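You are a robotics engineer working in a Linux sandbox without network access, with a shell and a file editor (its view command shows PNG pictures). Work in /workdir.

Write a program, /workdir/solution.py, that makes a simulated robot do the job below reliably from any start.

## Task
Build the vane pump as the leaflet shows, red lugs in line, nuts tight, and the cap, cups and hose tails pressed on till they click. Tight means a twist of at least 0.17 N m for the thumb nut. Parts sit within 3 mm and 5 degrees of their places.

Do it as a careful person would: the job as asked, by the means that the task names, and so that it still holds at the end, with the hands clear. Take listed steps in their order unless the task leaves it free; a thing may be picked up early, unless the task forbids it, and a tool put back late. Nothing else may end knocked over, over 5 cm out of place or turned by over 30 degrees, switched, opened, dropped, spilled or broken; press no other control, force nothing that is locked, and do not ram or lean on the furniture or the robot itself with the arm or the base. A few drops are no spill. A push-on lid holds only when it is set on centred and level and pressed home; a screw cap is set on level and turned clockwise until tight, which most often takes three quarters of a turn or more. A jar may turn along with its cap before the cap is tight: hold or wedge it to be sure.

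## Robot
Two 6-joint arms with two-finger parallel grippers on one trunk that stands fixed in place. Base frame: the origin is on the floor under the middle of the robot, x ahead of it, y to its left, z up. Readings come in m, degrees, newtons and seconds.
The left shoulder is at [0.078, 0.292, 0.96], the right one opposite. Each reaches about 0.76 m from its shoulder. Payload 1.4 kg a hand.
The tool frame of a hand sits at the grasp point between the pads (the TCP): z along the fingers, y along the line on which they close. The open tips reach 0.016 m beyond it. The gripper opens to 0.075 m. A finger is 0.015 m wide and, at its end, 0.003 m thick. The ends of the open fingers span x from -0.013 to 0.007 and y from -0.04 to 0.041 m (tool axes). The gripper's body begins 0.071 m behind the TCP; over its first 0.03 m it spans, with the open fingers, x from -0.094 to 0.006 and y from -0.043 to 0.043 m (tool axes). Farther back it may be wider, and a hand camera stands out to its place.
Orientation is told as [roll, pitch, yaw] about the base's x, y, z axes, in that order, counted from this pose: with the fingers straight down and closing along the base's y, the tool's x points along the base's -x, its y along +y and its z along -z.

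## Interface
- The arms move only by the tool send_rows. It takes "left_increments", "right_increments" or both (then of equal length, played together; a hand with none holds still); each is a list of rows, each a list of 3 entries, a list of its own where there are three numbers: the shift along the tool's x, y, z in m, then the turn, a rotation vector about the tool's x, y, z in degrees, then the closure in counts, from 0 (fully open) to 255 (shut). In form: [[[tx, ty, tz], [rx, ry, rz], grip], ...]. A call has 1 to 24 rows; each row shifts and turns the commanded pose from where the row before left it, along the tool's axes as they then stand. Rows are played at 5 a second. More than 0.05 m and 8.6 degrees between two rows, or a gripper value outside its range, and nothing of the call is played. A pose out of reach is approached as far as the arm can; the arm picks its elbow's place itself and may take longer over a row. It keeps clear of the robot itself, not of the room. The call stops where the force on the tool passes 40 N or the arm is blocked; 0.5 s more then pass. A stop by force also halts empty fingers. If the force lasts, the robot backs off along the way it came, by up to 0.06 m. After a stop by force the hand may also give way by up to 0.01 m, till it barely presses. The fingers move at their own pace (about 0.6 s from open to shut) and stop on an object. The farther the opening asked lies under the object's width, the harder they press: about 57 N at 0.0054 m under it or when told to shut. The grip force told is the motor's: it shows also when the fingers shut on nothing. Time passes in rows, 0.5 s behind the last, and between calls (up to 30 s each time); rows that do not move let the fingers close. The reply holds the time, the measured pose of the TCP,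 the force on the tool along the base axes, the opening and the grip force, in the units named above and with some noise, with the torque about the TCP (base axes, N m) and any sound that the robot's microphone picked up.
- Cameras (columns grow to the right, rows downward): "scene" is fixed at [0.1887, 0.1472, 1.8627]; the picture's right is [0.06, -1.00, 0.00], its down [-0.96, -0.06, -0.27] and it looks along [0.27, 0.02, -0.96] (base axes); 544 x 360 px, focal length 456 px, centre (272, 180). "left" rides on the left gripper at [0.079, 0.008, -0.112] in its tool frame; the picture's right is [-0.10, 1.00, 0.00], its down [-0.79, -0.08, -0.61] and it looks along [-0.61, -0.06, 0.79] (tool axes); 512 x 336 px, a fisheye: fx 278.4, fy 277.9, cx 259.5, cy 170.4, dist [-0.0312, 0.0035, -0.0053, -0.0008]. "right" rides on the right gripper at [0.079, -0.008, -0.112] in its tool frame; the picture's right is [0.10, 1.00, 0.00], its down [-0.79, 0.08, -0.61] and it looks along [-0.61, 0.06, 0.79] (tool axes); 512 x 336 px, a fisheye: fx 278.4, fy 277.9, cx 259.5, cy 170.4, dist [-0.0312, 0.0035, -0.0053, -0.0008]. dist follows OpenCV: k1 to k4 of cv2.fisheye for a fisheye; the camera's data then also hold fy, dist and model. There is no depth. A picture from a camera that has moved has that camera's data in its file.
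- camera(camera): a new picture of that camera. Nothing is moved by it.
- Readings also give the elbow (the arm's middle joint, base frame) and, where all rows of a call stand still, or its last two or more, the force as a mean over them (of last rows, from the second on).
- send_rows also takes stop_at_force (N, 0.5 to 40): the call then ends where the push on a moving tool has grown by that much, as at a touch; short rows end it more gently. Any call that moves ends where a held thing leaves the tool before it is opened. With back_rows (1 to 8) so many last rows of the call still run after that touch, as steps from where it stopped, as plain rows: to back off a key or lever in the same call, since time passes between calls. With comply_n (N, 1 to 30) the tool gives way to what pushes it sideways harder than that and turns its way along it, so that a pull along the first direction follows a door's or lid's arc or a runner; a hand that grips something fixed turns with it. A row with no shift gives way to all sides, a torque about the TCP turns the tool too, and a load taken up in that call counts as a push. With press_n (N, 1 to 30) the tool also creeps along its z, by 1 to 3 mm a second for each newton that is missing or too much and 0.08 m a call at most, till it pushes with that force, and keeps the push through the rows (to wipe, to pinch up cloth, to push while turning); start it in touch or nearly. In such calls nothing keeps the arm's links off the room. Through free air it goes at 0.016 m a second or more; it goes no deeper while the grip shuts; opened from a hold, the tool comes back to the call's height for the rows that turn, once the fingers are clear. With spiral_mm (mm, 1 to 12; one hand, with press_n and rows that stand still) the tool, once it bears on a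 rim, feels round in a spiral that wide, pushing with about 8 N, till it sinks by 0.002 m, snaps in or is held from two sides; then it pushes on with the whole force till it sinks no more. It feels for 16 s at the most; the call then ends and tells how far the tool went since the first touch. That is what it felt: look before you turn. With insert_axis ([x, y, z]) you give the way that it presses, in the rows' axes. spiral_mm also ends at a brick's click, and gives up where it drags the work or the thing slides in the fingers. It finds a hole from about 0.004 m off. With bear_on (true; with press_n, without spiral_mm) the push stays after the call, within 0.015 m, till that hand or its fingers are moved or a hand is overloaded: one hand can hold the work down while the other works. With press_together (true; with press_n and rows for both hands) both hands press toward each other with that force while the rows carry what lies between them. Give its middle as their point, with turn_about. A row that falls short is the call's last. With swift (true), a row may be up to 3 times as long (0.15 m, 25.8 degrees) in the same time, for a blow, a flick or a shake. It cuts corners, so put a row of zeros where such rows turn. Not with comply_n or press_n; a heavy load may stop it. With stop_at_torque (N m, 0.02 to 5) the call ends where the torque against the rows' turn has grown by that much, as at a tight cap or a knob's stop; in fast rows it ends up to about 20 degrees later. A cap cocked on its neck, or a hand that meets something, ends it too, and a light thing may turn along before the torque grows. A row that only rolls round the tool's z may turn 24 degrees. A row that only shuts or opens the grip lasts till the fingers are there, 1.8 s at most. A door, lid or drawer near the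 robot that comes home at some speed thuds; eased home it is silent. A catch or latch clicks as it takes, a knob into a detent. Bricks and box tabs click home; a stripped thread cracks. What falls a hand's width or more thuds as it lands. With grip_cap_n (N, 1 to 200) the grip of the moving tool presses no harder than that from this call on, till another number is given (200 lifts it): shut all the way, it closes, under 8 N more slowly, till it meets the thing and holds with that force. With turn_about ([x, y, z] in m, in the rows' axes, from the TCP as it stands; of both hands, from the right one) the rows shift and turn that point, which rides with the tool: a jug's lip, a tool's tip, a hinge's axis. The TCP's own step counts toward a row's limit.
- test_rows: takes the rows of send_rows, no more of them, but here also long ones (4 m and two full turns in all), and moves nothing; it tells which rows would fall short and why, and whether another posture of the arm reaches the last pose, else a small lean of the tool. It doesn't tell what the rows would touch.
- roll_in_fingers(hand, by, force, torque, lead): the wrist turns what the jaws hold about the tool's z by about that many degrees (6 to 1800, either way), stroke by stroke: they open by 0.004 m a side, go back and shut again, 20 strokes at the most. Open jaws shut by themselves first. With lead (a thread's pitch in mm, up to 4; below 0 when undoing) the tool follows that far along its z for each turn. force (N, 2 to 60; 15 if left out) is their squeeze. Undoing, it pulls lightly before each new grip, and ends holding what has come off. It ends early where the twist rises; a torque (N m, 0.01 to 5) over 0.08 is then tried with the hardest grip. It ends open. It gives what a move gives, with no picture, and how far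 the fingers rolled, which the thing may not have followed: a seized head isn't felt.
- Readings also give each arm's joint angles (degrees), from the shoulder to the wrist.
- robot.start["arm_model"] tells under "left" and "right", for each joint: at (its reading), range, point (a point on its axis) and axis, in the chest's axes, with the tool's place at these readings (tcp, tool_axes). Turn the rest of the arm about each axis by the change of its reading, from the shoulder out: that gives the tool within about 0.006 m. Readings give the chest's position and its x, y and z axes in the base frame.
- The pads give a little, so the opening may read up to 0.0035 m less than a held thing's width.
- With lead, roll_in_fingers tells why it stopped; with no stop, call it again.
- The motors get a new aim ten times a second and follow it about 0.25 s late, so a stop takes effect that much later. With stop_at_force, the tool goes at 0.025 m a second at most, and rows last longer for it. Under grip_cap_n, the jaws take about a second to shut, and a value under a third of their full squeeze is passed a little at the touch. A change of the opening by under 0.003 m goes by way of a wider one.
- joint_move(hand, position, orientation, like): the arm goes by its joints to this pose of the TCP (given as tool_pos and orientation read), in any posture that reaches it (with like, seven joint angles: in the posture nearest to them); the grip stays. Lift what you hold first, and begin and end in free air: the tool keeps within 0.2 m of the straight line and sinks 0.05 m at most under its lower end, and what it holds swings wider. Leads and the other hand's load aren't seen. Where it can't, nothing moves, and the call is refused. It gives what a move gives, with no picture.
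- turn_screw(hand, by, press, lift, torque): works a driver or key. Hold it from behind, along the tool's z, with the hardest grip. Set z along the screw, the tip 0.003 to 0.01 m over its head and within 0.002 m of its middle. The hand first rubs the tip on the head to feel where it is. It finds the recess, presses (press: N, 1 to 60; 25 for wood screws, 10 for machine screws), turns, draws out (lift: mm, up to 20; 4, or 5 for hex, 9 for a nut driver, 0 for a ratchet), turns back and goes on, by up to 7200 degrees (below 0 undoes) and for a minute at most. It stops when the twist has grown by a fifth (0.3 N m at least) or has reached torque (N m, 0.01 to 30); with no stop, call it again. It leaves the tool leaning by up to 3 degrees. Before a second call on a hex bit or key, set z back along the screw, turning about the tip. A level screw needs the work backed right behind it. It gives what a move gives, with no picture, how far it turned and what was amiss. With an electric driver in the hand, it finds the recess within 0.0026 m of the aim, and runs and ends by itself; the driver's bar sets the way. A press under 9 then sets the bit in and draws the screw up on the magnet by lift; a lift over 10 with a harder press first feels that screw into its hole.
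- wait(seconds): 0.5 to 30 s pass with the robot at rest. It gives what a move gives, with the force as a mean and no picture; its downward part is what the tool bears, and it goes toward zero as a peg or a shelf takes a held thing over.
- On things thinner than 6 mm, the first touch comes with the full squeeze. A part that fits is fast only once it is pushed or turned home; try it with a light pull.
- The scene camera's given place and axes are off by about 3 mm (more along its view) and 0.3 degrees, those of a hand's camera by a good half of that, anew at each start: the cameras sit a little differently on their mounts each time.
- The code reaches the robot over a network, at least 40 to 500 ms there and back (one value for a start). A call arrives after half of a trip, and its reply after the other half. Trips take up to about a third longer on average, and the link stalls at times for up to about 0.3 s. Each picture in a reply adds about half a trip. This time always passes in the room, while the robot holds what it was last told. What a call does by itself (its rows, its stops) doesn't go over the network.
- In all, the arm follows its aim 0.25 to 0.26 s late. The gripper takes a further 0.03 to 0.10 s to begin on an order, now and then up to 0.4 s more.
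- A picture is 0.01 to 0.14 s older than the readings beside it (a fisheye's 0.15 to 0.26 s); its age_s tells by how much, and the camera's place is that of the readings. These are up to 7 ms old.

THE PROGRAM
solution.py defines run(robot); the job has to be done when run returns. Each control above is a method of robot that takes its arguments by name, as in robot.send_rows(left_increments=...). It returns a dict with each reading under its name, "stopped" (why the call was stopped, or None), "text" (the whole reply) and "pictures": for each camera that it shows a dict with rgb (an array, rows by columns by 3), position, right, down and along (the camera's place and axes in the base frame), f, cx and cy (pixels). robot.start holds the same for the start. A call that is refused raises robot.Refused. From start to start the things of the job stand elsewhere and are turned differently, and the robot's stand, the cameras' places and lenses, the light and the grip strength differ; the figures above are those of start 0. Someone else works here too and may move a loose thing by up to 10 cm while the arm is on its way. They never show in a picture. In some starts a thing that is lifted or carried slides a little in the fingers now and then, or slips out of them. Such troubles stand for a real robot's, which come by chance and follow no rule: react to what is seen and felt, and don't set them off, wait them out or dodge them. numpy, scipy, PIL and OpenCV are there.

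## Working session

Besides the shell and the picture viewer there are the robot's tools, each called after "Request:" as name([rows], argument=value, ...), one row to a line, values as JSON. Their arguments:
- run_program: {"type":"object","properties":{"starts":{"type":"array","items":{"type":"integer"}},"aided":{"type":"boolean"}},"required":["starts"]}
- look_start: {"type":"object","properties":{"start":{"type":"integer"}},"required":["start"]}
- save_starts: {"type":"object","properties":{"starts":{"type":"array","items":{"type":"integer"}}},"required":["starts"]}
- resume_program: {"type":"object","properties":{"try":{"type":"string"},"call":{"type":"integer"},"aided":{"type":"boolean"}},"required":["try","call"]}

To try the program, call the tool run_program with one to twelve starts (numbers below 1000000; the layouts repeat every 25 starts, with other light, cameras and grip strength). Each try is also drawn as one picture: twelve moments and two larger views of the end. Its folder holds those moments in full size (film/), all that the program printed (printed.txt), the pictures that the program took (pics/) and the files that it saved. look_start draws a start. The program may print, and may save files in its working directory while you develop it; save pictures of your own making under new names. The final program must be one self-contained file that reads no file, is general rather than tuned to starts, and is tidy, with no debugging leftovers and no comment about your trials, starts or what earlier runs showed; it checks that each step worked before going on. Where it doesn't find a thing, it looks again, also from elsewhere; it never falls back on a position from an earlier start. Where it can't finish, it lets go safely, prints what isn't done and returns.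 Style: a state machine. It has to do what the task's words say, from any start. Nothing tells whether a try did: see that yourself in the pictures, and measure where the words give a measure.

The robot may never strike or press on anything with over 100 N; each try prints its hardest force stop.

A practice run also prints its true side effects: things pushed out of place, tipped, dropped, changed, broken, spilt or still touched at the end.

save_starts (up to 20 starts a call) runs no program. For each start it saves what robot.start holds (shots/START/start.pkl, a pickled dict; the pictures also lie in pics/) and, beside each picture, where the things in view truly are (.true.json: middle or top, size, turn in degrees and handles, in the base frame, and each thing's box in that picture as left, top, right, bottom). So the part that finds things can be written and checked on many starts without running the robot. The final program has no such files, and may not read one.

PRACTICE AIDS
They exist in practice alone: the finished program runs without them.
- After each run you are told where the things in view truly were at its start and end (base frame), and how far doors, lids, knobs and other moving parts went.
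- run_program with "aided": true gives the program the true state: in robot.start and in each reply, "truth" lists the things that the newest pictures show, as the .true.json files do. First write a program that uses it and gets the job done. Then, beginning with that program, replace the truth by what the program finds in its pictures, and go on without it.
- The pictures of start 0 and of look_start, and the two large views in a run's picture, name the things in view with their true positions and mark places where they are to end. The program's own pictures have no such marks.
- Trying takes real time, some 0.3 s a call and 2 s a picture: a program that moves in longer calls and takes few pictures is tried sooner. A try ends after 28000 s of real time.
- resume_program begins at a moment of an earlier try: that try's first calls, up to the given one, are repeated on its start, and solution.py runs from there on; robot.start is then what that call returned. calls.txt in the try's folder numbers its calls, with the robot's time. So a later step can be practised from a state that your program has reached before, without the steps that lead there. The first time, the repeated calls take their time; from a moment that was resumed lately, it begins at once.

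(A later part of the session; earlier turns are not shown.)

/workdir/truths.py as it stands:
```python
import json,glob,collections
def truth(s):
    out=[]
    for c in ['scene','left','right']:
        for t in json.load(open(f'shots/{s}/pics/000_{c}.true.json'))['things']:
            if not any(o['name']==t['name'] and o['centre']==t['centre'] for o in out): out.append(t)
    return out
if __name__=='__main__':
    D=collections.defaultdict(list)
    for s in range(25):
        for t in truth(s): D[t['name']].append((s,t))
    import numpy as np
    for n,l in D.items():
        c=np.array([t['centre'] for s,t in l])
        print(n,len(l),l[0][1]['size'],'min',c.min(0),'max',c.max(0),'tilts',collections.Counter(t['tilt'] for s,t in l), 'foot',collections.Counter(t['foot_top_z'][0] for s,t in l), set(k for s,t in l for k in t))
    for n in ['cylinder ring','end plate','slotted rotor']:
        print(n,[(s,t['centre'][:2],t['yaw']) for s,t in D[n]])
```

```bash
mkdir -p /workdir/dev; cd /workdir; cat > dev/lib0.py <<'E'
import numpy as np, pickle
from scipy.spatial.transform import Rotation as Rot
R0=np.diag([-1.,1,-1])
def R_of(o): return Rot.from_euler('xyz',o,degrees=True).as_matrix()@R0
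def o_of(R): return Rot.from_matrix(R@R0).as_euler('xyz',degrees=True).tolist()
CAM={'left':(np.array([0.079,0.008,-0.112]),np.array([-0.61,-0.06,0.79])),'right':(np.array([0.079,-0.008,-0.112]),np.array([-0.61,0.06,0.79]))}
class Rec:
    def __init__(s,robot): s.robot=robot; s.shots=[]; s.last=robot.start
    def jm(s,h,p,o):
        try:
            s.last=s.robot.joint_move(hand=h,position=[float(x) for x in p],orientation=[float(x) for x in o]); 
            if s.last['stopped']: print('stopped',s.last['stopped'])
            return True
        except s.robot.Refused as e:
            print('refused',h,np.round(p,3),np.round(o),str(e)[:150]); return False
    def grip(s,h,g):
        s.last=s.robot.send_rows(**{h+'_increments':[[[0,0,0],[0,0,0],g]]*2})
    def snap(s,c,tag=''):
        r=s.robot.camera(camera=c); p=dict(r['pictures'][c]); p['cam']=c; p['tag']=tag; p['truth']=r.get('truth'); p['state']={k:v for k,v in s.last.items() if k not in('pictures','text','truth')}
        s.shots.append(p); return p
    def look(s,h,target,d,o,tag=''):
        R=R_of(o); c,a=CAM[h]; p=np.array(target)-R@(c+a*d)
        if s.jm(h,p,o): return s.snap(h,tag)
    def save(s): pickle.dump(s.shots,open('shots.pkl','wb'))
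E
cat > solution.py <<'E'
import sys; sys.path.insert(0,'/workdir/dev')
from lib0 import *
def run(robot):
    r=Rec(robot)
    print(robot.start['truth'].keys() if isinstance(robot.start['truth'],dict) else robot.start['truth'][:1])
    r.jm('left',[0.25,0.5,1.0],[0,0,0]); r.jm('right',[0.25,-0.4,1.0],[0,0,0]); r.snap('scene')
    r.grip('left',0)
    for y in (0.27,0.17,0.07):
        x=0.80+(y-0.17)*0.37
        for dz in (0,0.08):
            r.look('left',[x-0.03+dz*0.7,y,0.80+dz],0.22,[0,-15,-20],'leaflet')
    B=np.array([0.57,0.075,0.78])
    r.jm('left',[0.45,0.2,1.0],[0,0,0])
    for o,d in [([0,0,0],0.30),([0,0,0],0.22),([0,0,-40],0.22),([0,0,-80],0.22),([0,0,40],0.22),([0,0,80],0.22),([0,20,0],0.24),([0,35,0],0.26),([0,-25,0],0.25)]:
        r.look('left',B,d,o,'base')
    r.jm('left',[0.45,0.3,0.95],[0,0,0])
    for n,c in [('ring',[0.573,0.311,0.77]),('plate',[0.614,0.49,0.76]),('vanes',[0.49,0.455,0.775]),('rotor',[0.38,0.406,0.77])]:
        for o,d in [([0,0,0],0.18),([0,0,60],0.18),([0,25,0],0.2)]:
            r.look('left',c,d,o,n)
    r.jm('left',[0.25,0.5,1.0],[0,0,0])
    for n,c in [('dowel',[0.328,-0.127,0.76]),('filter',[0.398,0.053,0.76]),('blue',[0.453,0.116,0.775]),('nut',[0.473,-0.068,0.775]),('nutlying',[0.525,-0.23,0.765]),('nut',[0.557,-0.158,0.765]),('bearing',[0.696,-0.121,0.76]),('cap',[0.575,-0.32,0.775]),('cup',[0.46,-0.33,0.775])]:
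        for o,d in [([0,0,0],0.18),([0,-30,0],0.19)]:
            r.look('right',c,d,o,n)
    r.save()
E
```

```text
(no output)
```

Request:
run_program(starts=[0], aided=true)

```text
start 0: the program ran to its end; ended at 56 s after 76 calls; force stops 0; side effects: none; picture: runs/005_start0/film.png
truly, at the start (base frame, m): slotted rotor middle [0.38, 0.406, 0.755], turned 87.0 degrees; cylinder ring middle [0.573, 0.311, 0.755], turned 90.0 degrees; end plate middle [0.614, 0.49, 0.75], turned 84.0 degrees; carbon vane middle [0.509, 0.499, 0.763], turned -24.0 degrees; carbon vane middle [0.496, 0.47, 0.763], turned -24.0 degrees; carbon vane middle [0.483, 0.441, 0.763], turned -24.0 degrees; carbon vane middle [0.47, 0.411, 0.763], turned -24.0 degrees; dowel pin middle [0.328, -0.127, 0.754], turned 2.0 degrees; ball bearing middle [0.696, -0.121, 0.744], turned -163.0 degrees; felt filter middle [0.398, 0.053, 0.753], turned -117.0 degrees; felt filter middle [0.691, -0.173, 0.753], turned -151.0 degrees; thumb nut middle [0.525, -0.23, 0.751], turned -92.0 degrees; thumb nut middle [0.557, -0.158, 0.752], turned -34.0 degrees; thumb nut middle [0.473, -0.068, 0.769], turned 138.0 degrees; blue hose tail middle [0.453, 0.116, 0.761], turned -90.0 degrees; red hose tail middle [0.724, -0.226, 0.761], turned 147.0 degrees
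truly, at the end (base frame, m): slotted rotor middle [0.38, 0.406, 0.755], turned 87.0 degrees; cylinder ring middle [0.573, 0.311, 0.755], turned 90.0 degrees; end plate middle [0.614, 0.49, 0.75], turned 84.0 degrees; carbon vane middle [0.509, 0.499, 0.763], turned -24.0 degrees; carbon vane middle [0.496, 0.47, 0.763], turned -24.0 degrees; carbon vane middle [0.483, 0.441, 0.763], turned -24.0 degrees; carbon vane middle [0.47, 0.411, 0.763], turned -24.0 degrees; dowel pin middle [0.328, -0.127, 0.754], turned 2.0 degrees; dowel pin middle [0.636, -0.17, 0.744], turned -78.0 degrees; ball bearing middle [0.696, -0.121, 0.744], turned -163.0 degrees; felt filter middle [0.406, 0.064, 0.753], turned -112.0 degrees; felt filter middle [0.691, -0.173, 0.753], turned -151.0 degrees; thumb nut middle [0.525, -0.23, 0.751], turned -92.0 degrees; thumb nut middle [0.557, -0.158, 0.752], turned -34.0 degrees; thumb nut middle [0.5, -0.08, 0.768], turned -98.0 degrees; blue hose tail middle [0.453, 0.116, 0.761], turned -90.0 degrees
[{'name': 'slotted rotor', 'centre': [0.38, 0.406, 0.755], 'size': [0.057, 0.057, 0.03], 'yaw': 87.0, 'tilt': 0, 'foot_top_z': [0.74, 0.77]}]
refused left [0.744 0.299 0.845] [  0 -15 -20] it found no way there; nothing moved
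refused left [0.8   0.299 0.925] [  0 -15 -20] it found no way there; nothing moved
refused left [0.707 0.199 0.845] [  0 -15 -20] it found no way there; nothing moved
refused left [0.763 0.199 0.925] [  0 -15 -20] it found no way there; nothing moved
refused left [0.67  0.099 0.845] [  0 -15 -20] it found no way there; nothing moved
refused left [0.726 0.099 0.925] [  0 -15 -20] it found no way there; nothing moved
refused left [0.45 0.2  1.  ] [0 0 0] it found no way there; nothing moved
refused left [0.515 0.08  0.842] [0 0 0] it found no way there; nothing moved
refused left [0.531 0.114 0.842] [  0   0 -40] it found no way there; nothing moved
refused left [0.566 0.13  0.842] [  0   0 -80] it found no way there; nothing moved
refused left [0.524 0.044 0.842] [ 0  0 40] it found no way there; nothing moved
refused left [0.555 0.022 0.842] [ 0  0 80] it found no way there; nothing moved
refused left [0.533 0.081 0.876] [ 0 20  0] it found no way there; nothing moved
refused left [0.558 0.083 0.902] [ 0 35  0] it found no way there; nothing moved
refused left [0.553 0.315 0.83 ] [ 0 25  0] it found no way there; nothing moved
refused left [0.583 0.493 0.79 ] [0 0 0] it found no way there; nothing moved
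refused left [0.596 0.465 0.79 ] [ 0  0 60] it found no way there; nothing moved
refused left [0.594 0.494 0.82 ] [ 0 25  0] it found no way there; nothing moved
refused left [0.47  0.459 0.835] [ 0 25  0] it found no way there; nothing moved
refused right [ 0.277 -0.13   0.775] [  0 -30   0] it found no way there; nothing moved
refused right [0.422 0.113 0.805] [0 0 0] it found no way there; nothing moved
refused right [ 0.665 -0.124  0.79 ] [0 0 0] it found no way there; nothing moved
```

```bash
cd /workdir; cat > dev/mont.py <<'E'
import sys,pickle,numpy as np,cv2
def mont(ims,out,cols=3,scale=1,labels=None):
    ims=[cv2.resize(i,None,fx=scale,fy=scale,interpolation=cv2.INTER_CUBIC) if scale!=1 else i.copy() for i in ims]
    h=max(i.shape[0] for i in ims); w=max(i.shape[1] for i in ims)
    rows=(len(ims)+cols-1)//cols
    W=np.zeros((rows*h,cols*w,3),np.uint8)
    for k,i in enumerate(ims):
        if i.ndim==2: i=np.dstack([i]*3)
        i=np.ascontiguousarray(i)
        if labels: cv2.putText(i,str(labels[k]),(3,14),0,0.5,(255,255,0),1)
        W[(k//cols)*h:(k//cols)*h+i.shape[0],(k%cols)*w:(k%cols)*w+i.shape[1]]=i
    cv2.imwrite(out,W[...,::-1])
if __name__=='__main__':
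    S=pickle.load(open(sys.argv[1]+'/shots.pkl','rb'))
    idx=eval(sys.argv[2]) if len(sys.argv)>2 else range(len(S))
    cols=int(sys.argv[3]) if len(sys.argv)>3 else 3
    sc=float(sys.argv[4]) if len(sys.argv)>4 else 1
    print(len(S))
    mont([S[i]['rgb'] for i in idx],'/workdir/v/a.png',cols,sc,[f"{i} {S[i].get('tag','')}" for i in idx])
E
python3 dev/mont.py runs/005_start0 "range(0,12)"; cp v/a.png v/b.png;  python3 dev/mont.py runs/005_start0 "range(12,24)"
```

```text
25
25
```

View /workdir/v/b.png

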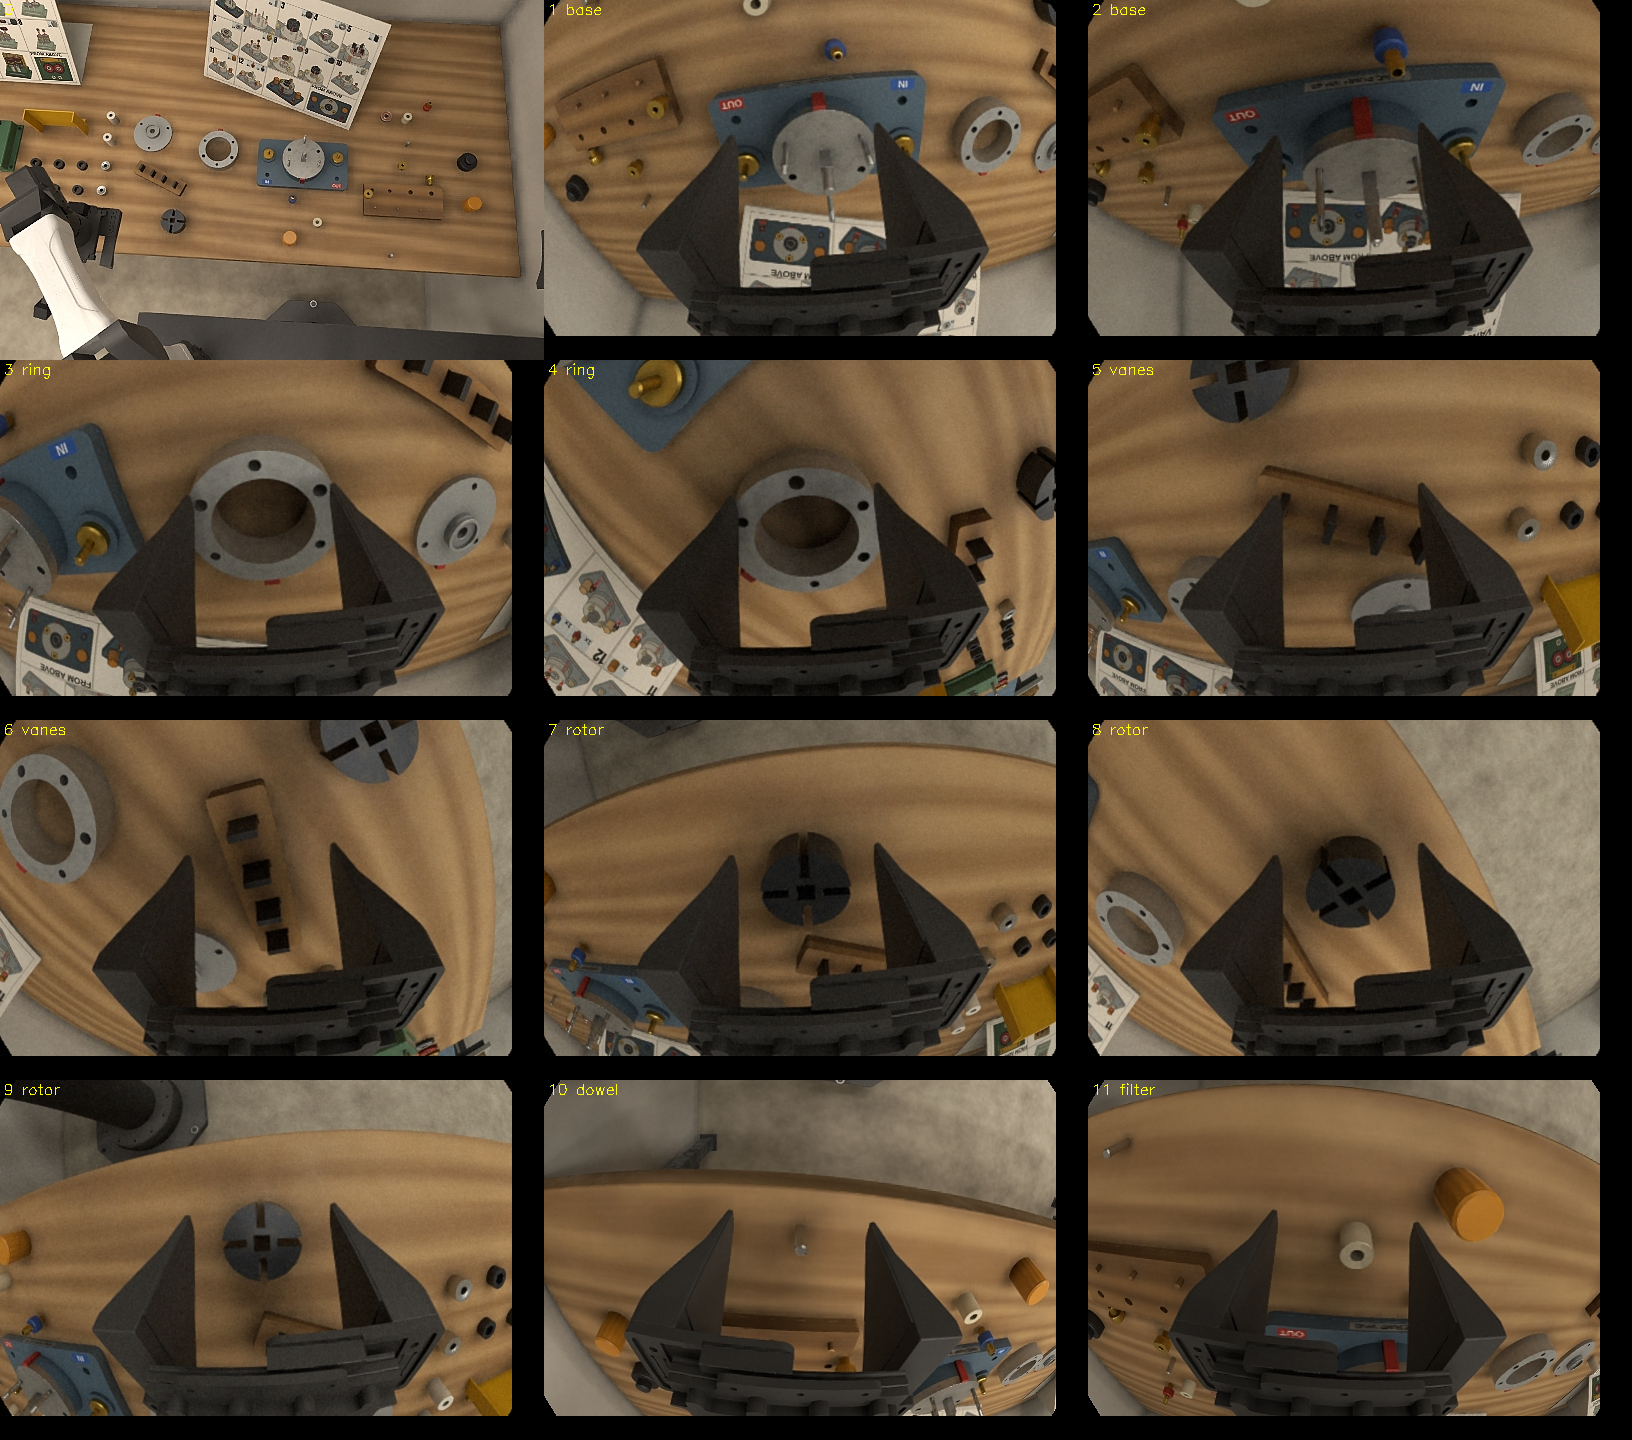

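View /workdir/v/a.png

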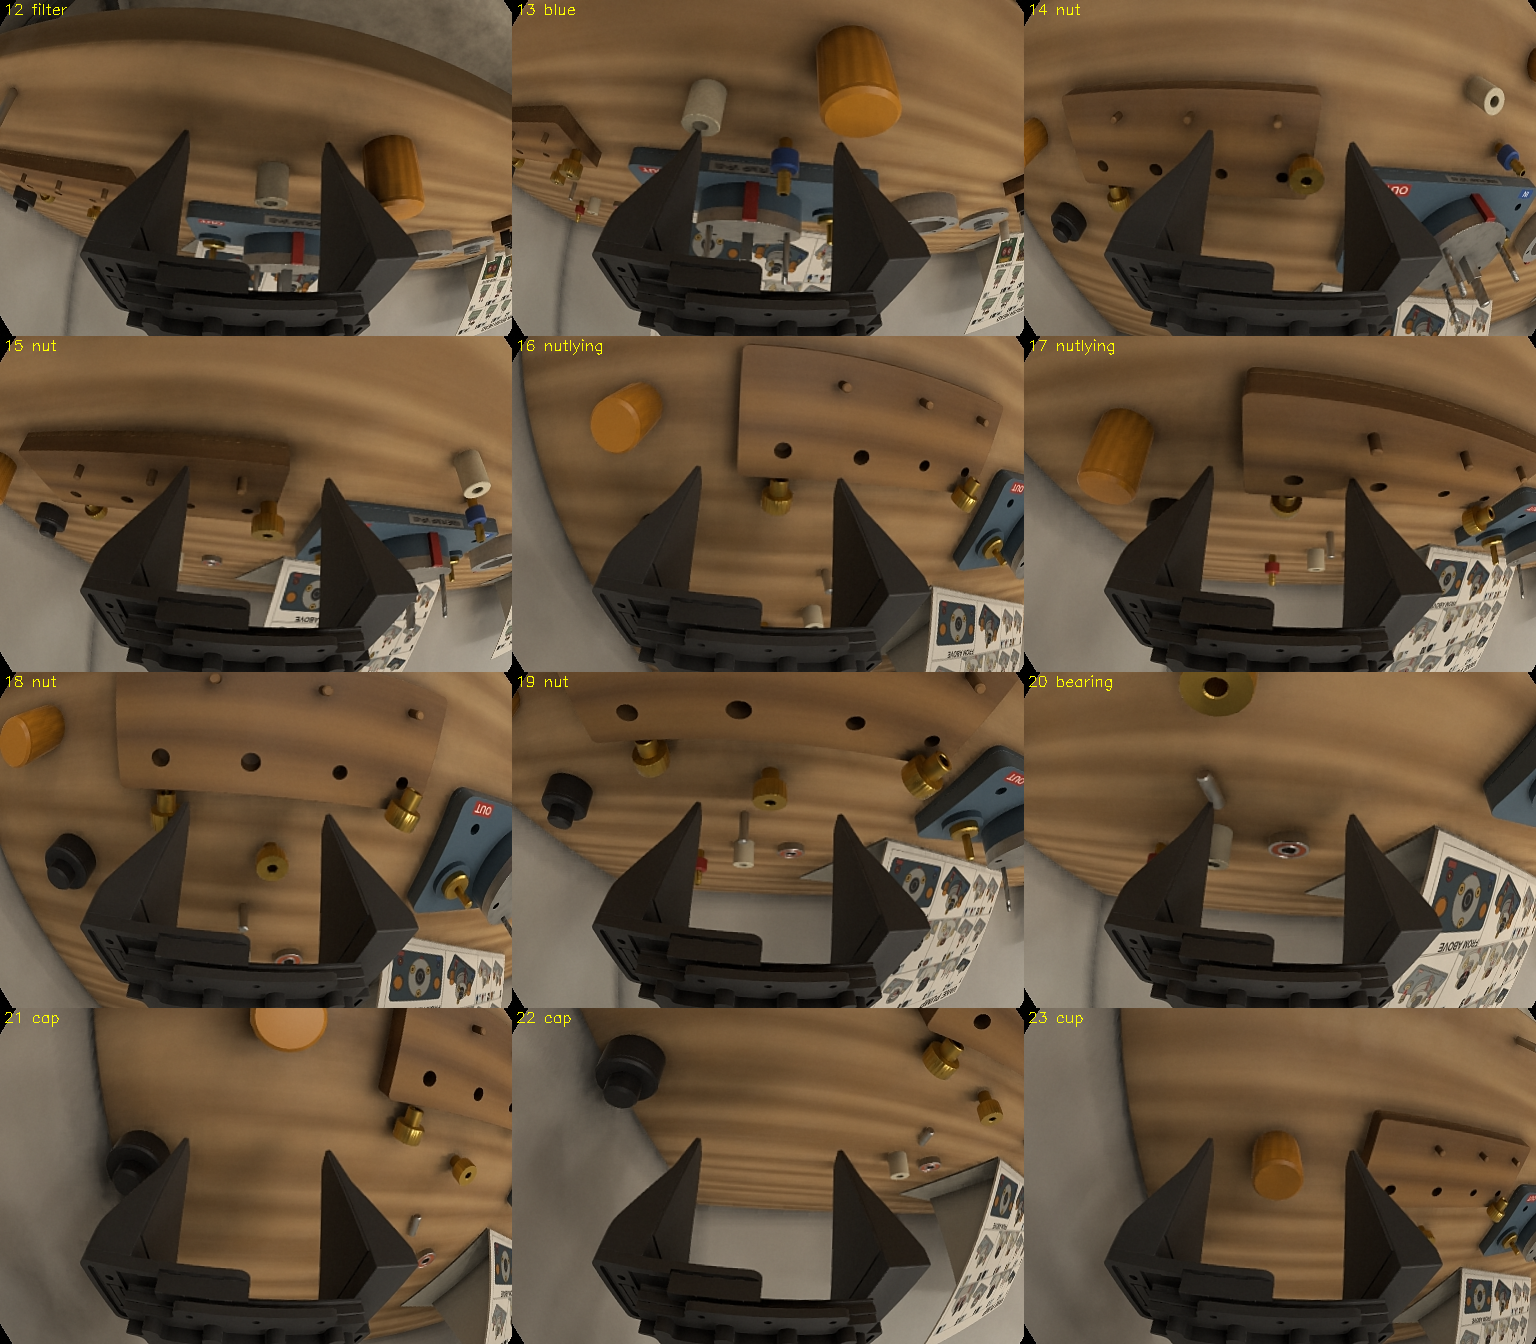

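```bash
cd /workdir; cat > dev/basepos.py <<'E'
import pickle,numpy as np,cv2,sys
sys.path.insert(0,'/workdir'); sys.path.insert(0,'/workdir/dev')
from truths import truth
from mont import mont
def proj(p,X):
    d=X-p['position']; z=d@p['along']
    return np.stack([p['cx']+p['f']*(d@p['right'])/z,p['cy']+p['f']*(d@p['down'])/z],-1)
ims=[]
for s in range(25):
    st=pickle.load(open(f'shots/{s}/start.pkl','rb')); p=st['pictures']['scene']
    xs=np.arange(0.9,0.15,-0.002); ys=np.arange(0.65,-0.6,-0.002)
    X=np.stack(list(np.meshgrid(xs,ys,indexing='ij'))+[np.full((len(xs),len(ys)),0.755)],-1)
    uv=proj(p,X).astype(np.float32)
    im=cv2.remap(p['rgb'],uv[...,0]-.5,uv[...,1]-.5,cv2.INTER_LINEAR)
    f=im.astype(int); m=((f[...,2]-f[...,0]>18)&(f[...,1]-f[...,0]>8)&(f[...,2]>f[...,1])).astype(np.uint8)
    m=cv2.morphologyEx(m,cv2.MORPH_OPEN,np.ones((3,3)))
    m2=cv2.dilate(m,np.ones((25,25)))
    n,l,stt,c=cv2.connectedComponentsWithStats(m2); k=1+np.argmax([ (m*(l==i)).sum() for i in range(1,n)])
    pts=np.argwhere((l==k)&(m>0))[:,::-1].astype(np.float32); (u,v),(a,b),ang=cv2.minAreaRect(pts)
    B=np.array([0.9-v*0.002,0.65-u*0.002])
    print(s,B.round(3),round(a*2),round(b*2),round(ang),'dL %.3f dR %.3f'%(np.hypot(*(B-[.06,.3])),np.hypot(*(B-[.06,-.3]))), ' far:',[(t['name'],round(min(np.hypot(t['centre'][0]-.06,t['centre'][1]-.3),np.hypot(t['centre'][0]-.06,t['centre'][1]+.3)),2)) for t in truth(s) if min(np.hypot(t['centre'][0]-.06,t['centre'][1]-.3),np.hypot(t['centre'][0]-.06,t['centre'][1]+.3))>0.57])
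    for y in (.3,-.3): cv2.circle(im,(int((0.65-y)/.002),int((0.9-.06)/.002)),int(.53/.002),(0,255,0),1)
    ims.append(im)
mont(ims[:12],'v/a.png',3,0.85,range(12)); mont(ims[12:],'v/b.png',3,0.85,range(12,25))
E
python3 dev/basepos.py | sed 's/np.float64//g'; python3 - <<'E'
import pickle,numpy as np
for s in range(0,25,4):
    st=pickle.load(open(f'/workdir/shots/{s}/start.pkl','rb'))
    print(s,[ (st['arm_model'][h]['point'][0],st['arm_model'][h]['range'][6]) for h in('left','right')],st['chest position'])
    for h in ('left','right'):
        p=st['pictures'][h]; print('   ',p['f'],p['fy'],p['cx'],p['cy'],p['dist'],p['rgb'].shape)
E
```

```text
0 [([0.06, 0.3, -0.0409], [-118.0, 118.0]), ([0.06, -0.3, -0.0409], [-118.0, 118.0])] [0.0, -0.0001, 0.9599]
    278.4 277.9 259.5 170.4 [-0.0312  0.0035 -0.0053 -0.0008] (336, 512, 3)
    278.4 277.9 259.5 170.4 [-0.0312  0.0035 -0.0053 -0.0008] (336, 512, 3)
4 [([0.06, 0.3, -0.0409], [-118.0, 118.0]), ([0.06, -0.3, -0.0409], [-118.0, 118.0])] [0.0002, 0.0001, 0.9599]
    278.4 277.9 259.5 170.4 [-0.0312  0.0035 -0.0053 -0.0008] (336, 512, 3)
    278.4 277.9 259.5 170.4 [-0.0312  0.0035 -0.0053 -0.0008] (336, 512, 3)
8 [([0.06, 0.3, -0.0409], [-118.0, 118.0]), ([0.06, -0.3, -0.0409], [-118.0, 118.0])] [0.0001, -0.0, 0.96]
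    278.4 277.9 259.5 170.4 [-0.0312  0.0035 -0.0053 -0.0008] (336, 512, 3)
    278.4 277.9 259.5 170.4 [-0.0312  0.0035 -0.0053 -0.0008] (336, 512, 3)
12 [([0.06, 0.3, -0.0409], [-118.0, 118.0]), ([0.06, -0.3, -0.0409], [-118.0, 118.0])] [0.0001, 0.0001, 0.9601]
    278.4 277.9 259.5 170.4 [-0.0312  0.0035 -0.0053 -0.0008] (336, 512, 3)
    278.4 277.9 259.5 170.4 [-0.0312  0.0035 -0.0053 -0.0008] (336, 512, 3)
16 [([0.06, 0.3, -0.0409], [-118.0, 118.0]), ([0.06, -0.3, -0.0409], [-118.0, 118.0])] [0.0001, -0.0001, 0.96]
    278.4 277.9 259.5 170.4 [-0.0312  0.0035 -0.0053 -0.0008] (336, 512, 3)
    278.4 277.9 259.5 170.4 [-0.0312  0.0035 -0.0053 -0.0008] (336, 512, 3)
20 [([0.06, 0.3, -0.0409], [-118.0, 118.0]), ([0.06, -0.3, -0.0409], [-118.0, 118.0])] [-0.0001, -0.0001, 0.96]
    278.4 277.9 259.5 170.4 [-0.0312  0.0035 -0.0053 -0.0008] (336, 512, 3)
    278.4 277.9 259.5 170.4 [-0.0312  0.0035 -0.0053 -0.0008] (336, 512, 3)
24 [([0.06, 0.3, -0.0409], [-118.0, 118.0]), ([0.06, -0.3, -0.0409], [-118.0, 118.0])] [0.0001, -0.0, 0.96]
    278.4 277.9 259.5 170.4 [-0.0312  0.0035 -0.0053 -0.0008] (336, 512, 3)
    278.4 277.9 259.5 170.4 [-0.0312  0.0035 -0.0053 -0.0008] (336, 512, 3)Traceback (most recent call last):
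  File "/workdir/dev/basepos.py", line 18, in <module>
    n,l,stt,c=cv2.connectedComponentsWithStats(m2); k=1+np.argmax([ (m*(l==i)).sum() for i in range(1,n)])
                                                        ~~~~~~~~~^^^^^^^^^^^^^^^^^^^^^^^^^^^^^^^^^^^^^^^^^
    return _wrapfunc(a, 'argmax', axis=axis, out=out, **kwds)
    return _wrapit(obj, method, *args, **kwds)
    result = getattr(arr, method)(*args, **kwds)
ValueError: attempt to get argmax of an empty sequence
```

View /workdir/v/a.png

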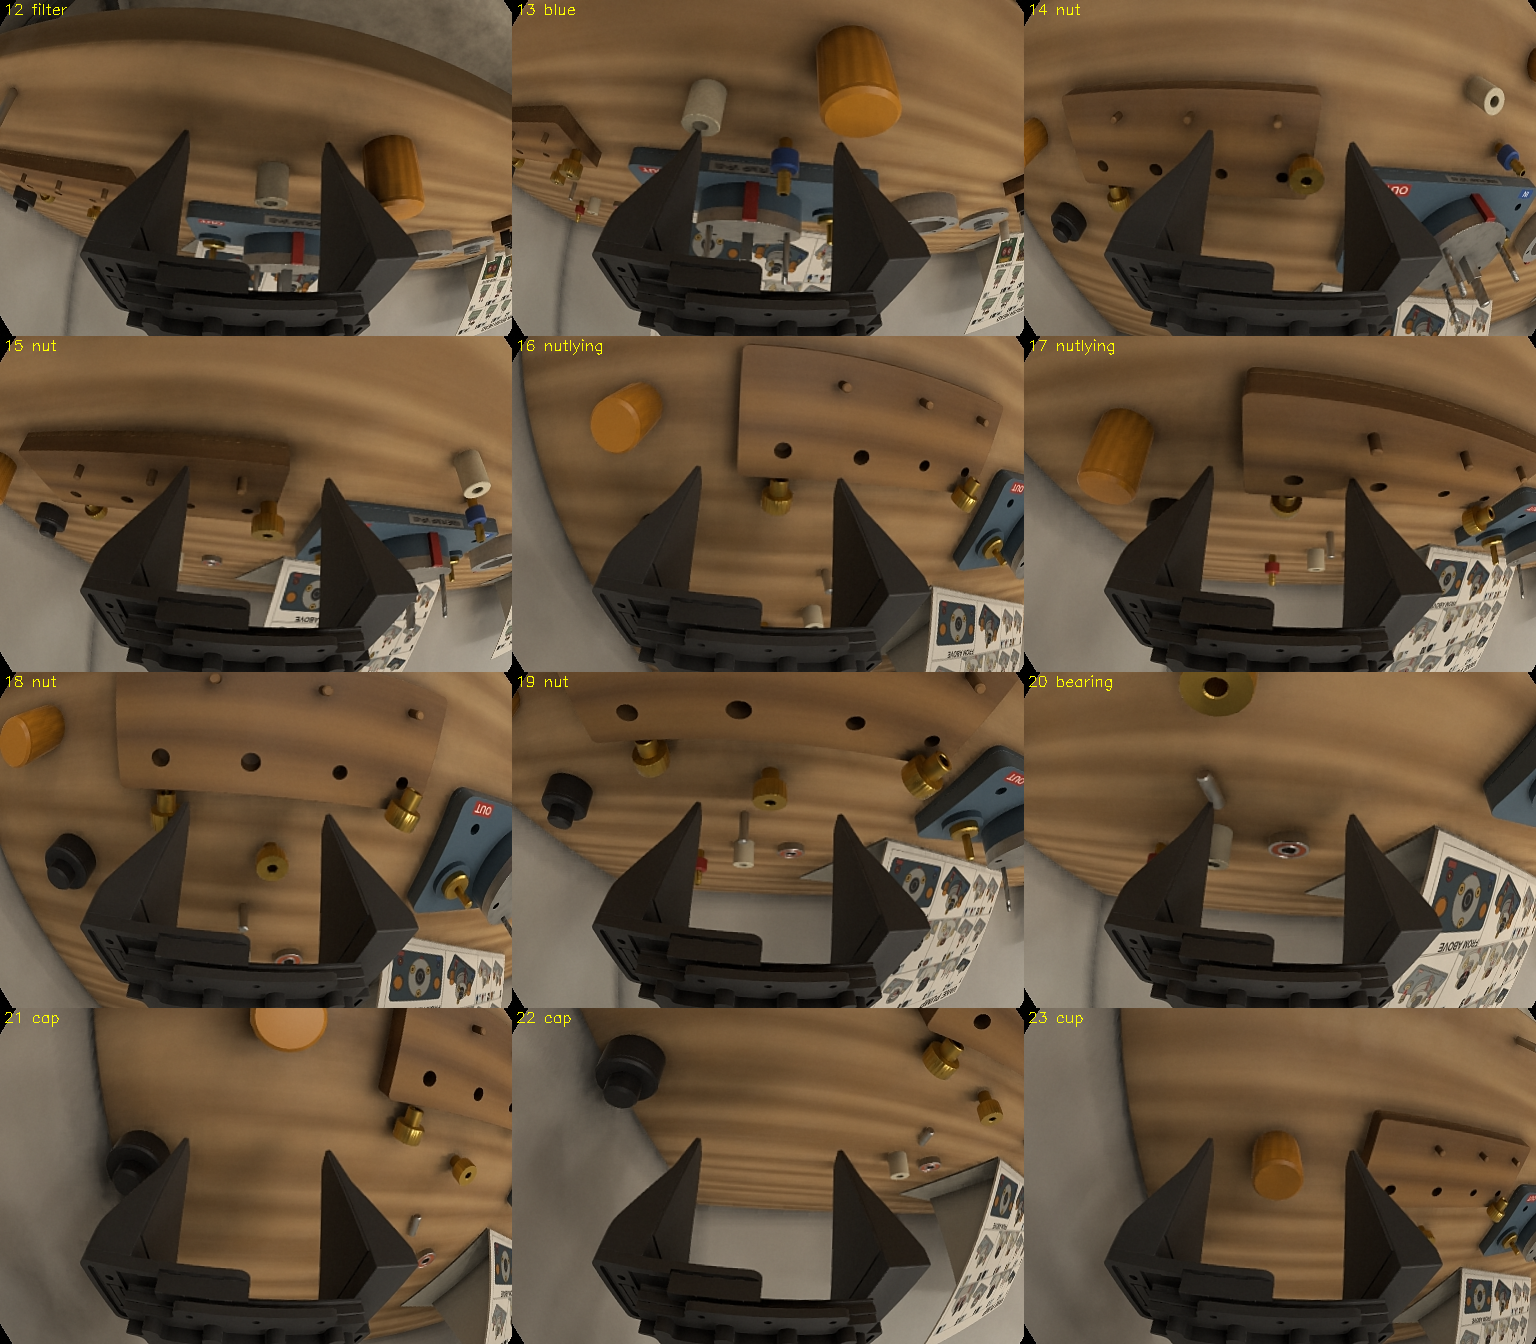

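```bash
cd /workdir; sed -i 's/(f\[...,2\]-f\[...,0\]>18)&(f\[...,1\]-f\[...,0\]>8)&(f\[...,2\]>f\[...,1\])/(f[...,2]-f[...,0]>10)\&(f[...,1]-f[...,0]>7)\&(f[...,2]>f[...,1]-2)\&(f[...,1]>50)/' dev/basepos.py; python3 dev/basepos.py | sed 's/np.float64//g'
```

```text
0 [0.544 0.015] 112 66 90 dL 0.562 dR 0.577  far: [('end plate', (0.59)), ('ball bearing', (0.66)), ('felt filter', (0.64)), ('red hose tail', (0.67))]
1 [0.544 0.112] 116 78 89 dL 0.520 dR 0.636  far: [('end plate', (0.74)), ('dowel pin', (0.63))]
2 [0.496 0.088] 220 116 0 dL 0.485 dR 0.584  far: [('slotted rotor', (0.58)), ('ball bearing', (0.6)), ('felt filter', (0.67)), ('blue hose tail', (0.64))]
3 [ 0.444 -0.047] 120 218 90 dL 0.518 dR 0.460  far: []
4 [ 0.543 -0.054] 114 220 90 dL 0.599 dR 0.542  far: [('cylinder ring', (0.59)), ('end plate', (0.61)), ('felt filter', (0.67)), ('thumb nut', (0.65))]
5 [ 0.446 -0.049] 120 230 90 dL 0.520 dR 0.460  far: [('felt filter', (0.64))]
6 [0.557 0.036] 145 231 78 dL 0.563 dR 0.600  far: [('ball bearing', (0.66)), ('blue hose tail', (0.64))]
7 [ 0.505 -0.005] 120 226 89 dL 0.539 dR 0.534  far: [('ball bearing', (0.57)), ('felt filter', (0.6))]
8 [ 0.444 -0.012] 120 224 90 dL 0.495 dR 0.480  far: [('dowel pin', (0.63)), ('dowel pin', (0.61))]
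9 [0.451 0.004] 118 136 90 dL 0.490 dR 0.495  far: [('thumb nut', (0.58))]
10 [0.438 0.073] 116 182 90 dL 0.441 dR 0.531  far: [('felt filter', (0.58))]
11 [0.449 0.065] 118 158 90 dL 0.454 dR 0.533  far: [('felt filter', (0.59))]
12 [0.48  0.112] 124 232 90 dL 0.460 dR 0.588  far: [('dowel pin', (0.58)), ('ball bearing', (0.7)), ('blue hose tail', (0.6))]
13 [0.445 0.153] 120 124 89 dL 0.412 dR 0.595  far: [('felt filter', (0.59))]
14 [0.485 0.001] 252 162 20 dL 0.520 dR 0.521  far: [('slotted rotor', (0.6)), ('felt filter', (0.58)), ('felt filter', (0.62))]
15 [ 0.45  -0.042] 116 224 90 dL 0.519 dR 0.468  far: [('slotted rotor', (0.61))]
16 [ 0.546 -0.053] 120 226 90 dL 0.601 dR 0.545  far: [('ball bearing', (0.62)), ('felt filter', (0.73)), ('bearing cap', (0.66))]
17 [ 0.494 -0.012] 116 220 90 dL 0.535 dR 0.521  far: [('end plate', (0.61)), ('felt filter', (0.59)), ('thumb nut', (0.58))]
18 [ 0.446 -0.06 ] 236 120 0 dL 0.528 dR 0.455  far: [('ball bearing', (0.57)), ('felt filter', (0.61)), ('felt filter', (0.58))]
19 [0.5  0.16] 120 100 90 dL 0.462 dR 0.637  far: [('slotted rotor', (0.58)), ('felt filter', (0.58)), ('thumb nut', (0.59))]
20 [ 0.505 -0.005] 118 222 90 dL 0.539 dR 0.534  far: [('felt filter', (0.61)), ('blue hose tail', (0.64))]
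21 [0.455 0.129] 118 74 90 dL 0.430 dR 0.583  far: [('blue hose tail', (0.6))]
22 [0.544 0.035] 116 102 90 dL 0.552 dR 0.589  far: [('end plate', (0.63)), ('felt filter', (0.67)), ('felt filter', (0.65)), ('thumb nut', (0.68))]
23 [ 0.495 -0.001] 118 222 90 dL 0.529 dR 0.528  far: [('end plate', (0.6))]
24 [0.455 0.092] 118 212 90 dL 0.446 dR 0.556  far: [('felt filter', (0.65)), ('thumb nut', (0.6))]
```

```bash
cd /workdir; cat > dev/kin0.py <<'E'
import numpy as np
from scipy.spatial.transform import Rotation as Rot
R0=np.diag([-1.,1,-1])
SG={'left':1,'right':-1}
L1,L2,BEND,L4=0.264,0.2523,13.75,0.0738
TOOL=np.array([0.044,0,0.1665])
def rot(ax,d): return Rot.from_euler(ax,d,degrees=True).as_matrix()
def fk(h,q):
    s=SG[h]; q1,q2,q3,q4,q5,q6=q
    A=rot('z',-s*q1); r=np.radians
    p=np.array([0.02+L1*np.sin(r(q2))+L2*np.sin(r(q2+q3-BEND))+L4*np.sin(r(q2+q3+q4)),0,L1*np.cos(r(q2))+L2*np.cos(r(q2+q3-BEND))+L4*np.cos(r(q2+q3+q4))])
    R=A@rot('y',q2+q3+q4-180)@rot('x',s*(q5-90))@rot('z',s*q6)@R0
    return np.array([0.06,0.3*s,0.96])+A@p+R@TOOL,R
def ik(h,p,R):
    s=SG[h]; w=np.array(p)-R@TOOL-[0.06,0.3*s,0.96]
    phi=np.degrees(np.arctan2(w[1],w[0]))
    a,b,c=Rot.from_matrix(rot('z',-phi)@R@R0).as_euler('YXZ',degrees=True)
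    psi=a+180
    r=np.hypot(w[0],w[1])-0.02-L4*np.sin(np.radians(psi)); z=w[2]-L4*np.cos(np.radians(psi))
    d=np.hypot(r,z); c3=(d*d-L1*L1-L2*L2)/(2*L1*L2)
    if abs(c3)>1: return None
    e=np.arccos(c3); q2=np.degrees(np.arctan2(r,z)-np.arctan2(L2*np.sin(e),L1+L2*np.cos(e))); q3=np.degrees(e)+BEND
    return np.array([-s*phi,q2,q3,psi-q2-q3,90+s*b,s*c])
LO=np.array([-148,-88,28,-88,2,-118]); HI=np.array([173,118,175,88,178,118])
def ok(h,p,R,m=2):
    q=ik(h,p,R); return q is not None and (q>LO+m).all() and (q<HI-m).all()
if __name__=='__main__':
    import pickle
    S=pickle.load(open('/workdir/runs/005_start0/shots.pkl','rb'))
    for p in S[1::2]:
        h=p['cam']; st=p['state']; q=np.array(st[h+'_joint angles'])[[0,1,3,4,5,6]]
        P,R=fk(h,q); Rm=rot('xyz',st[h+'_orientation'])@R0
        C=np.stack([p['right'],p['down'],p['along']],1)
        print(h,q,((P-st[h+'_tool_pos'])*1e3).round(1),np.degrees(Rot.from_matrix(R@Rm.T).as_rotvec()).round(2),(ik(h,st[h+'_tool_pos'],Rm)-q).round(1),(Rm.T@(p['position']-st[h+'_tool_pos'])).round(4),Rot.from_matrix(Rm.T@C).as_euler('xyz',degrees=True).round(2))
    for s in range(0,25,5):
        st=pickle.load(open(f'/workdir/shots/{s}/start.pkl','rb'))
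        for h in ('left','right'):
            p=st['pictures'][h]; Rm=rot('xyz',st[h+'_orientation'])@R0;C=np.stack([p['right'],p['down'],p['along']],1)
            print(s,h,(Rm.T@(p['position']-st[h+'_tool_pos'])).round(4),Rot.from_matrix(Rm.T@C).as_euler('xyz',degrees=True).round(2))
    for s,pts in [(5,[(123,249),(197,152),(26,141),(137,67)])]:
        p=pickle.load(open(f'/workdir/shots/{s}/start.pkl','rb'))['pictures']['scene']
        for u,v in pts:
            d=p['along']+p['right']*(u-p['cx'])/p['f']+p['down']*(v-p['cy'])/p['f']
            print([ (p['position']+d*(z-p['position'][2])/d[2]).round(3) for z in (0.74,0.92,0.96)])
E
python3 dev/kin0.py
```

```text
left [25.7 59.3 33.  86.7 89.6 25.3] [0.2 0.3 0.1] [ 0.01 -0.03  0.  ] [ 0.  0. -0.  0. -0.  0.] [ 0.0789  0.0087 -0.1144] [-3.755e+01  3.000e-02  9.547e+01]
left [-1.4 75.2 26.1 79.1 90.5 -1.2] [-0.4  0.2 -0.5] [-0.01  0.11  0.1 ] [ 0.  -0.1  0.  -0.1  0.  -0.1] [ 0.0789  0.0074 -0.1129] [-3.780e+01 -1.000e-02  9.557e+01]
left [-19.4  53.6  68.1  59.2  90.4 -19.2] [ 0.1  0.1 -0.2] [ 0.08 -0.02 -0.1 ] [-0.  -0.  -0.   0.1 -0.1  0.1] [ 0.0797  0.0086 -0.1129] [-3.754e+01 -3.000e-02  9.555e+01]
left [-18.3  29.9 110.9  39.9  90.1 -17.8] [-0.4 -0.2 -0.1] [-0.02  0.1   0.1 ] [-0.  -0.  -0.  -0.1 -0.  -0.1] [ 0.079   0.0074 -0.1137] [-37.65   0.    95.7 ]
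left [-15.1  49.5  77.2  76.8  96.  -13.3] [ 0.3 -0.1 -0.2] [-0.   -0.09 -0.03] [-0.   0.  -0.   0.1  0.   0. ] [ 0.0794  0.0075 -0.113 ] [-3.771e+01  1.000e-02  9.566e+01]
right [45.  59.9 57.  62.5 89.6 44.4] [-0.3  0.1 -0.1] [ 0.01 -0.05  0.1 ] [-0.   0.1 -0.1  0.1 -0.   0.1] [ 0.0795 -0.0079 -0.1131] [-3.773e+01  3.000e-02  8.440e+01]
right [ 54.5  57.2  63.5  40.5 114.   50.7] [-0.3  0.2  0.1] [-0.03  0.06  0.05] [-0.  -0.   0.1 -0.1  0.   0. ] [ 0.0788 -0.0074 -0.1132] [-3.765e+01 -3.000e-02  8.450e+01]
right [ 35.7  33.9 108.9  12.9 106.8  31.8] [ 0.3 -0.1  0.5] [ 0.03 -0.05 -0.1 ] [ 0.   0.1  0.  -0.1 -0.  -0.1] [ 0.0798 -0.0079 -0.1134] [-3.751e+01 -8.000e-02  8.440e+01]
right [  9.9  32.1 115.9   2.1  94.5   8.7] [-0.1 -0.3 -0.6] [ 0.04  0.1  -0.03] [ 0.1 -0.1  0.  -0.   0.1  0. ] [ 0.079  -0.0076 -0.1128] [-3.759e+01  2.000e-02  8.445e+01]
right [ 18.8  40.2 100.8  10.5  99.   16.5] [-0.2  0.2 -0.2] [-0.05  0.03  0.02] [-0. -0.  0. -0. -0. -0.] [ 0.0778 -0.007  -0.1131] [-3.790e+01 -6.000e-02  8.443e+01]
right [-3.5 77.5 20.8 79.7 90.4 -2.4] [ 0.1 -0.4  0.3] [ 0.01 -0.08  0.  ] [ 0.1  0.2 -0.4  0.2  0.   0.1] [ 0.0814  0.0003 -0.11  ] [-36.4    0.41  83.33]
right [-4.4 39.5 90.8 48.5 89.8 -4.1] [-0.  -0.2  0.1] [ 0.01 -0.01 -0.1 ] [ 0.   0.  -0.   0.   0.  -0.1] [ 0.0795 -0.0076 -0.1132] [-3.764e+01  5.000e-02  8.451e+01]
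0 left [ 0.079   0.0076 -0.1128] [-3.763e+01 -8.000e-02  9.564e+01]
0 right [ 0.0792 -0.0078 -0.1131] [-3.765e+01  3.000e-02  8.449e+01]
5 left [ 0.0791  0.0072 -0.1134] [-3.781e+01  4.000e-02  9.572e+01]
5 right [ 0.0792 -0.0074 -0.1133] [-3.779e+01 -1.000e-02  8.447e+01]
10 left [ 0.0788  0.0076 -0.1133] [-3.767e+01 -3.000e-02  9.572e+01]
10 right [ 0.0791 -0.0078 -0.1135] [-3.766e+01 -5.000e-02  8.452e+01]
15 left [ 0.0789  0.0081 -0.1134] [-3.765e+01 -8.000e-02  9.558e+01]
15 right [ 0.0788 -0.0079 -0.1134] [-3.764e+01 -1.000e-02  8.439e+01]
20 left [ 0.0788  0.0079 -0.1133] [-3.774e+01  3.000e-02  9.558e+01]
20 right [ 0.0787 -0.0079 -0.1131] [-3.765e+01  1.000e-02  8.434e+01]
[array([0.682, 0.227, 0.74 ]), array([0.561, 0.378, 0.92 ]), array([0.534, 0.411, 0.96 ])]
[array([ 0.649, -0.196,  0.74 ]), array([0.537, 0.069, 0.92 ]), array([0.512, 0.129, 0.96 ])]
[array([ 1.22 , -0.162,  0.74 ]), array([0.953, 0.094, 0.92 ]), array([0.894, 0.151, 0.96 ])]
[array([ 1.158, -0.843,  0.74 ]), array([ 0.908, -0.402,  0.92 ]), array([ 0.852, -0.304,  0.96 ])]
```

```bash
cd /workdir; cat >> dev/lib0.py <<'E'
from kin0 import ik,ok,fk
def look_pose(h,target,d,o,lift=0.0):
    R=R_of(o); c,a=CAM[h]; up=np.array([0.79,0,0.61])
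    return np.array(target)-R@(c+a*d+up*lift),R
def look2(s,h,target,d,o,tag='',lift=0.0,zmin=0.82):
    p,R=look_pose(h,target,d,o,lift)
    cam=p+R@CAM[h][0]
    if not ok(h,p,R) or p[2]<zmin or cam[2]<zmin+0.03: print('skip',tag,o,p.round(3)); return
    if s.jm(h,p,o):
        s.last=s.robot.wait(seconds=0.5)
        return s.snap(h,tag)
Rec.look2=look2
E
cat > solution.py <<'E'
import sys; sys.path.insert(0,'/workdir/dev')
from lib0 import *
def run(robot):
    r=Rec(robot)
    r.jm('left',[0.25,0.5,1.0],[0,0,0]); r.jm('right',[0.25,-0.4,1.0],[0,0,0]); r.snap('scene')
    for y in (0.16,0.08,0.0):
        for t in (0.06,0.13,0.21):
            x=0.665+y*0.08+t*0.6
            r.look2('left',[x,y,0.74+t*0.8],0.2,[0,-20,-5],'leaflet',lift=0.02)
    r.jm('left',[0.45,0.2,0.95],[0,-20,0]);r.jm('left',[0.25,0.5,1.0],[0,0,0])
    for y in (-0.07,-0.14):
        for t in (0.06,0.13,0.21):
            x=0.665+y*0.08+t*0.6
            r.look2('right',[x,y,0.74+t*0.8],0.2,[0,-20,-5],'leaflet',lift=0.02)
    r.jm('right',[0.45,-0.2,0.95],[0,-20,0])
    B=np.array([0.446,-0.049,0.78])
    for o,d in [([0,0,0],0.30),([0,0,0],0.25),([0,0,-40],0.25),([0,0,-75],0.25),([0,0,40],0.25),([0,0,80],0.25),([0,0,120],0.25),([0,0,145],0.25),([0,20,140],0.25),([0,25,90],0.25),([0,30,110],0.25),([0,15,30],0.25),([0,15,-30],0.25),([0,25,-50],0.25),([0,-15,0],0.27),([0,-30,40],0.3)]:
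        r.look2('right',B,d,o,'base',lift=0.02,zmin=0.865)
    r.save()
E
```

```text
(no output)
```

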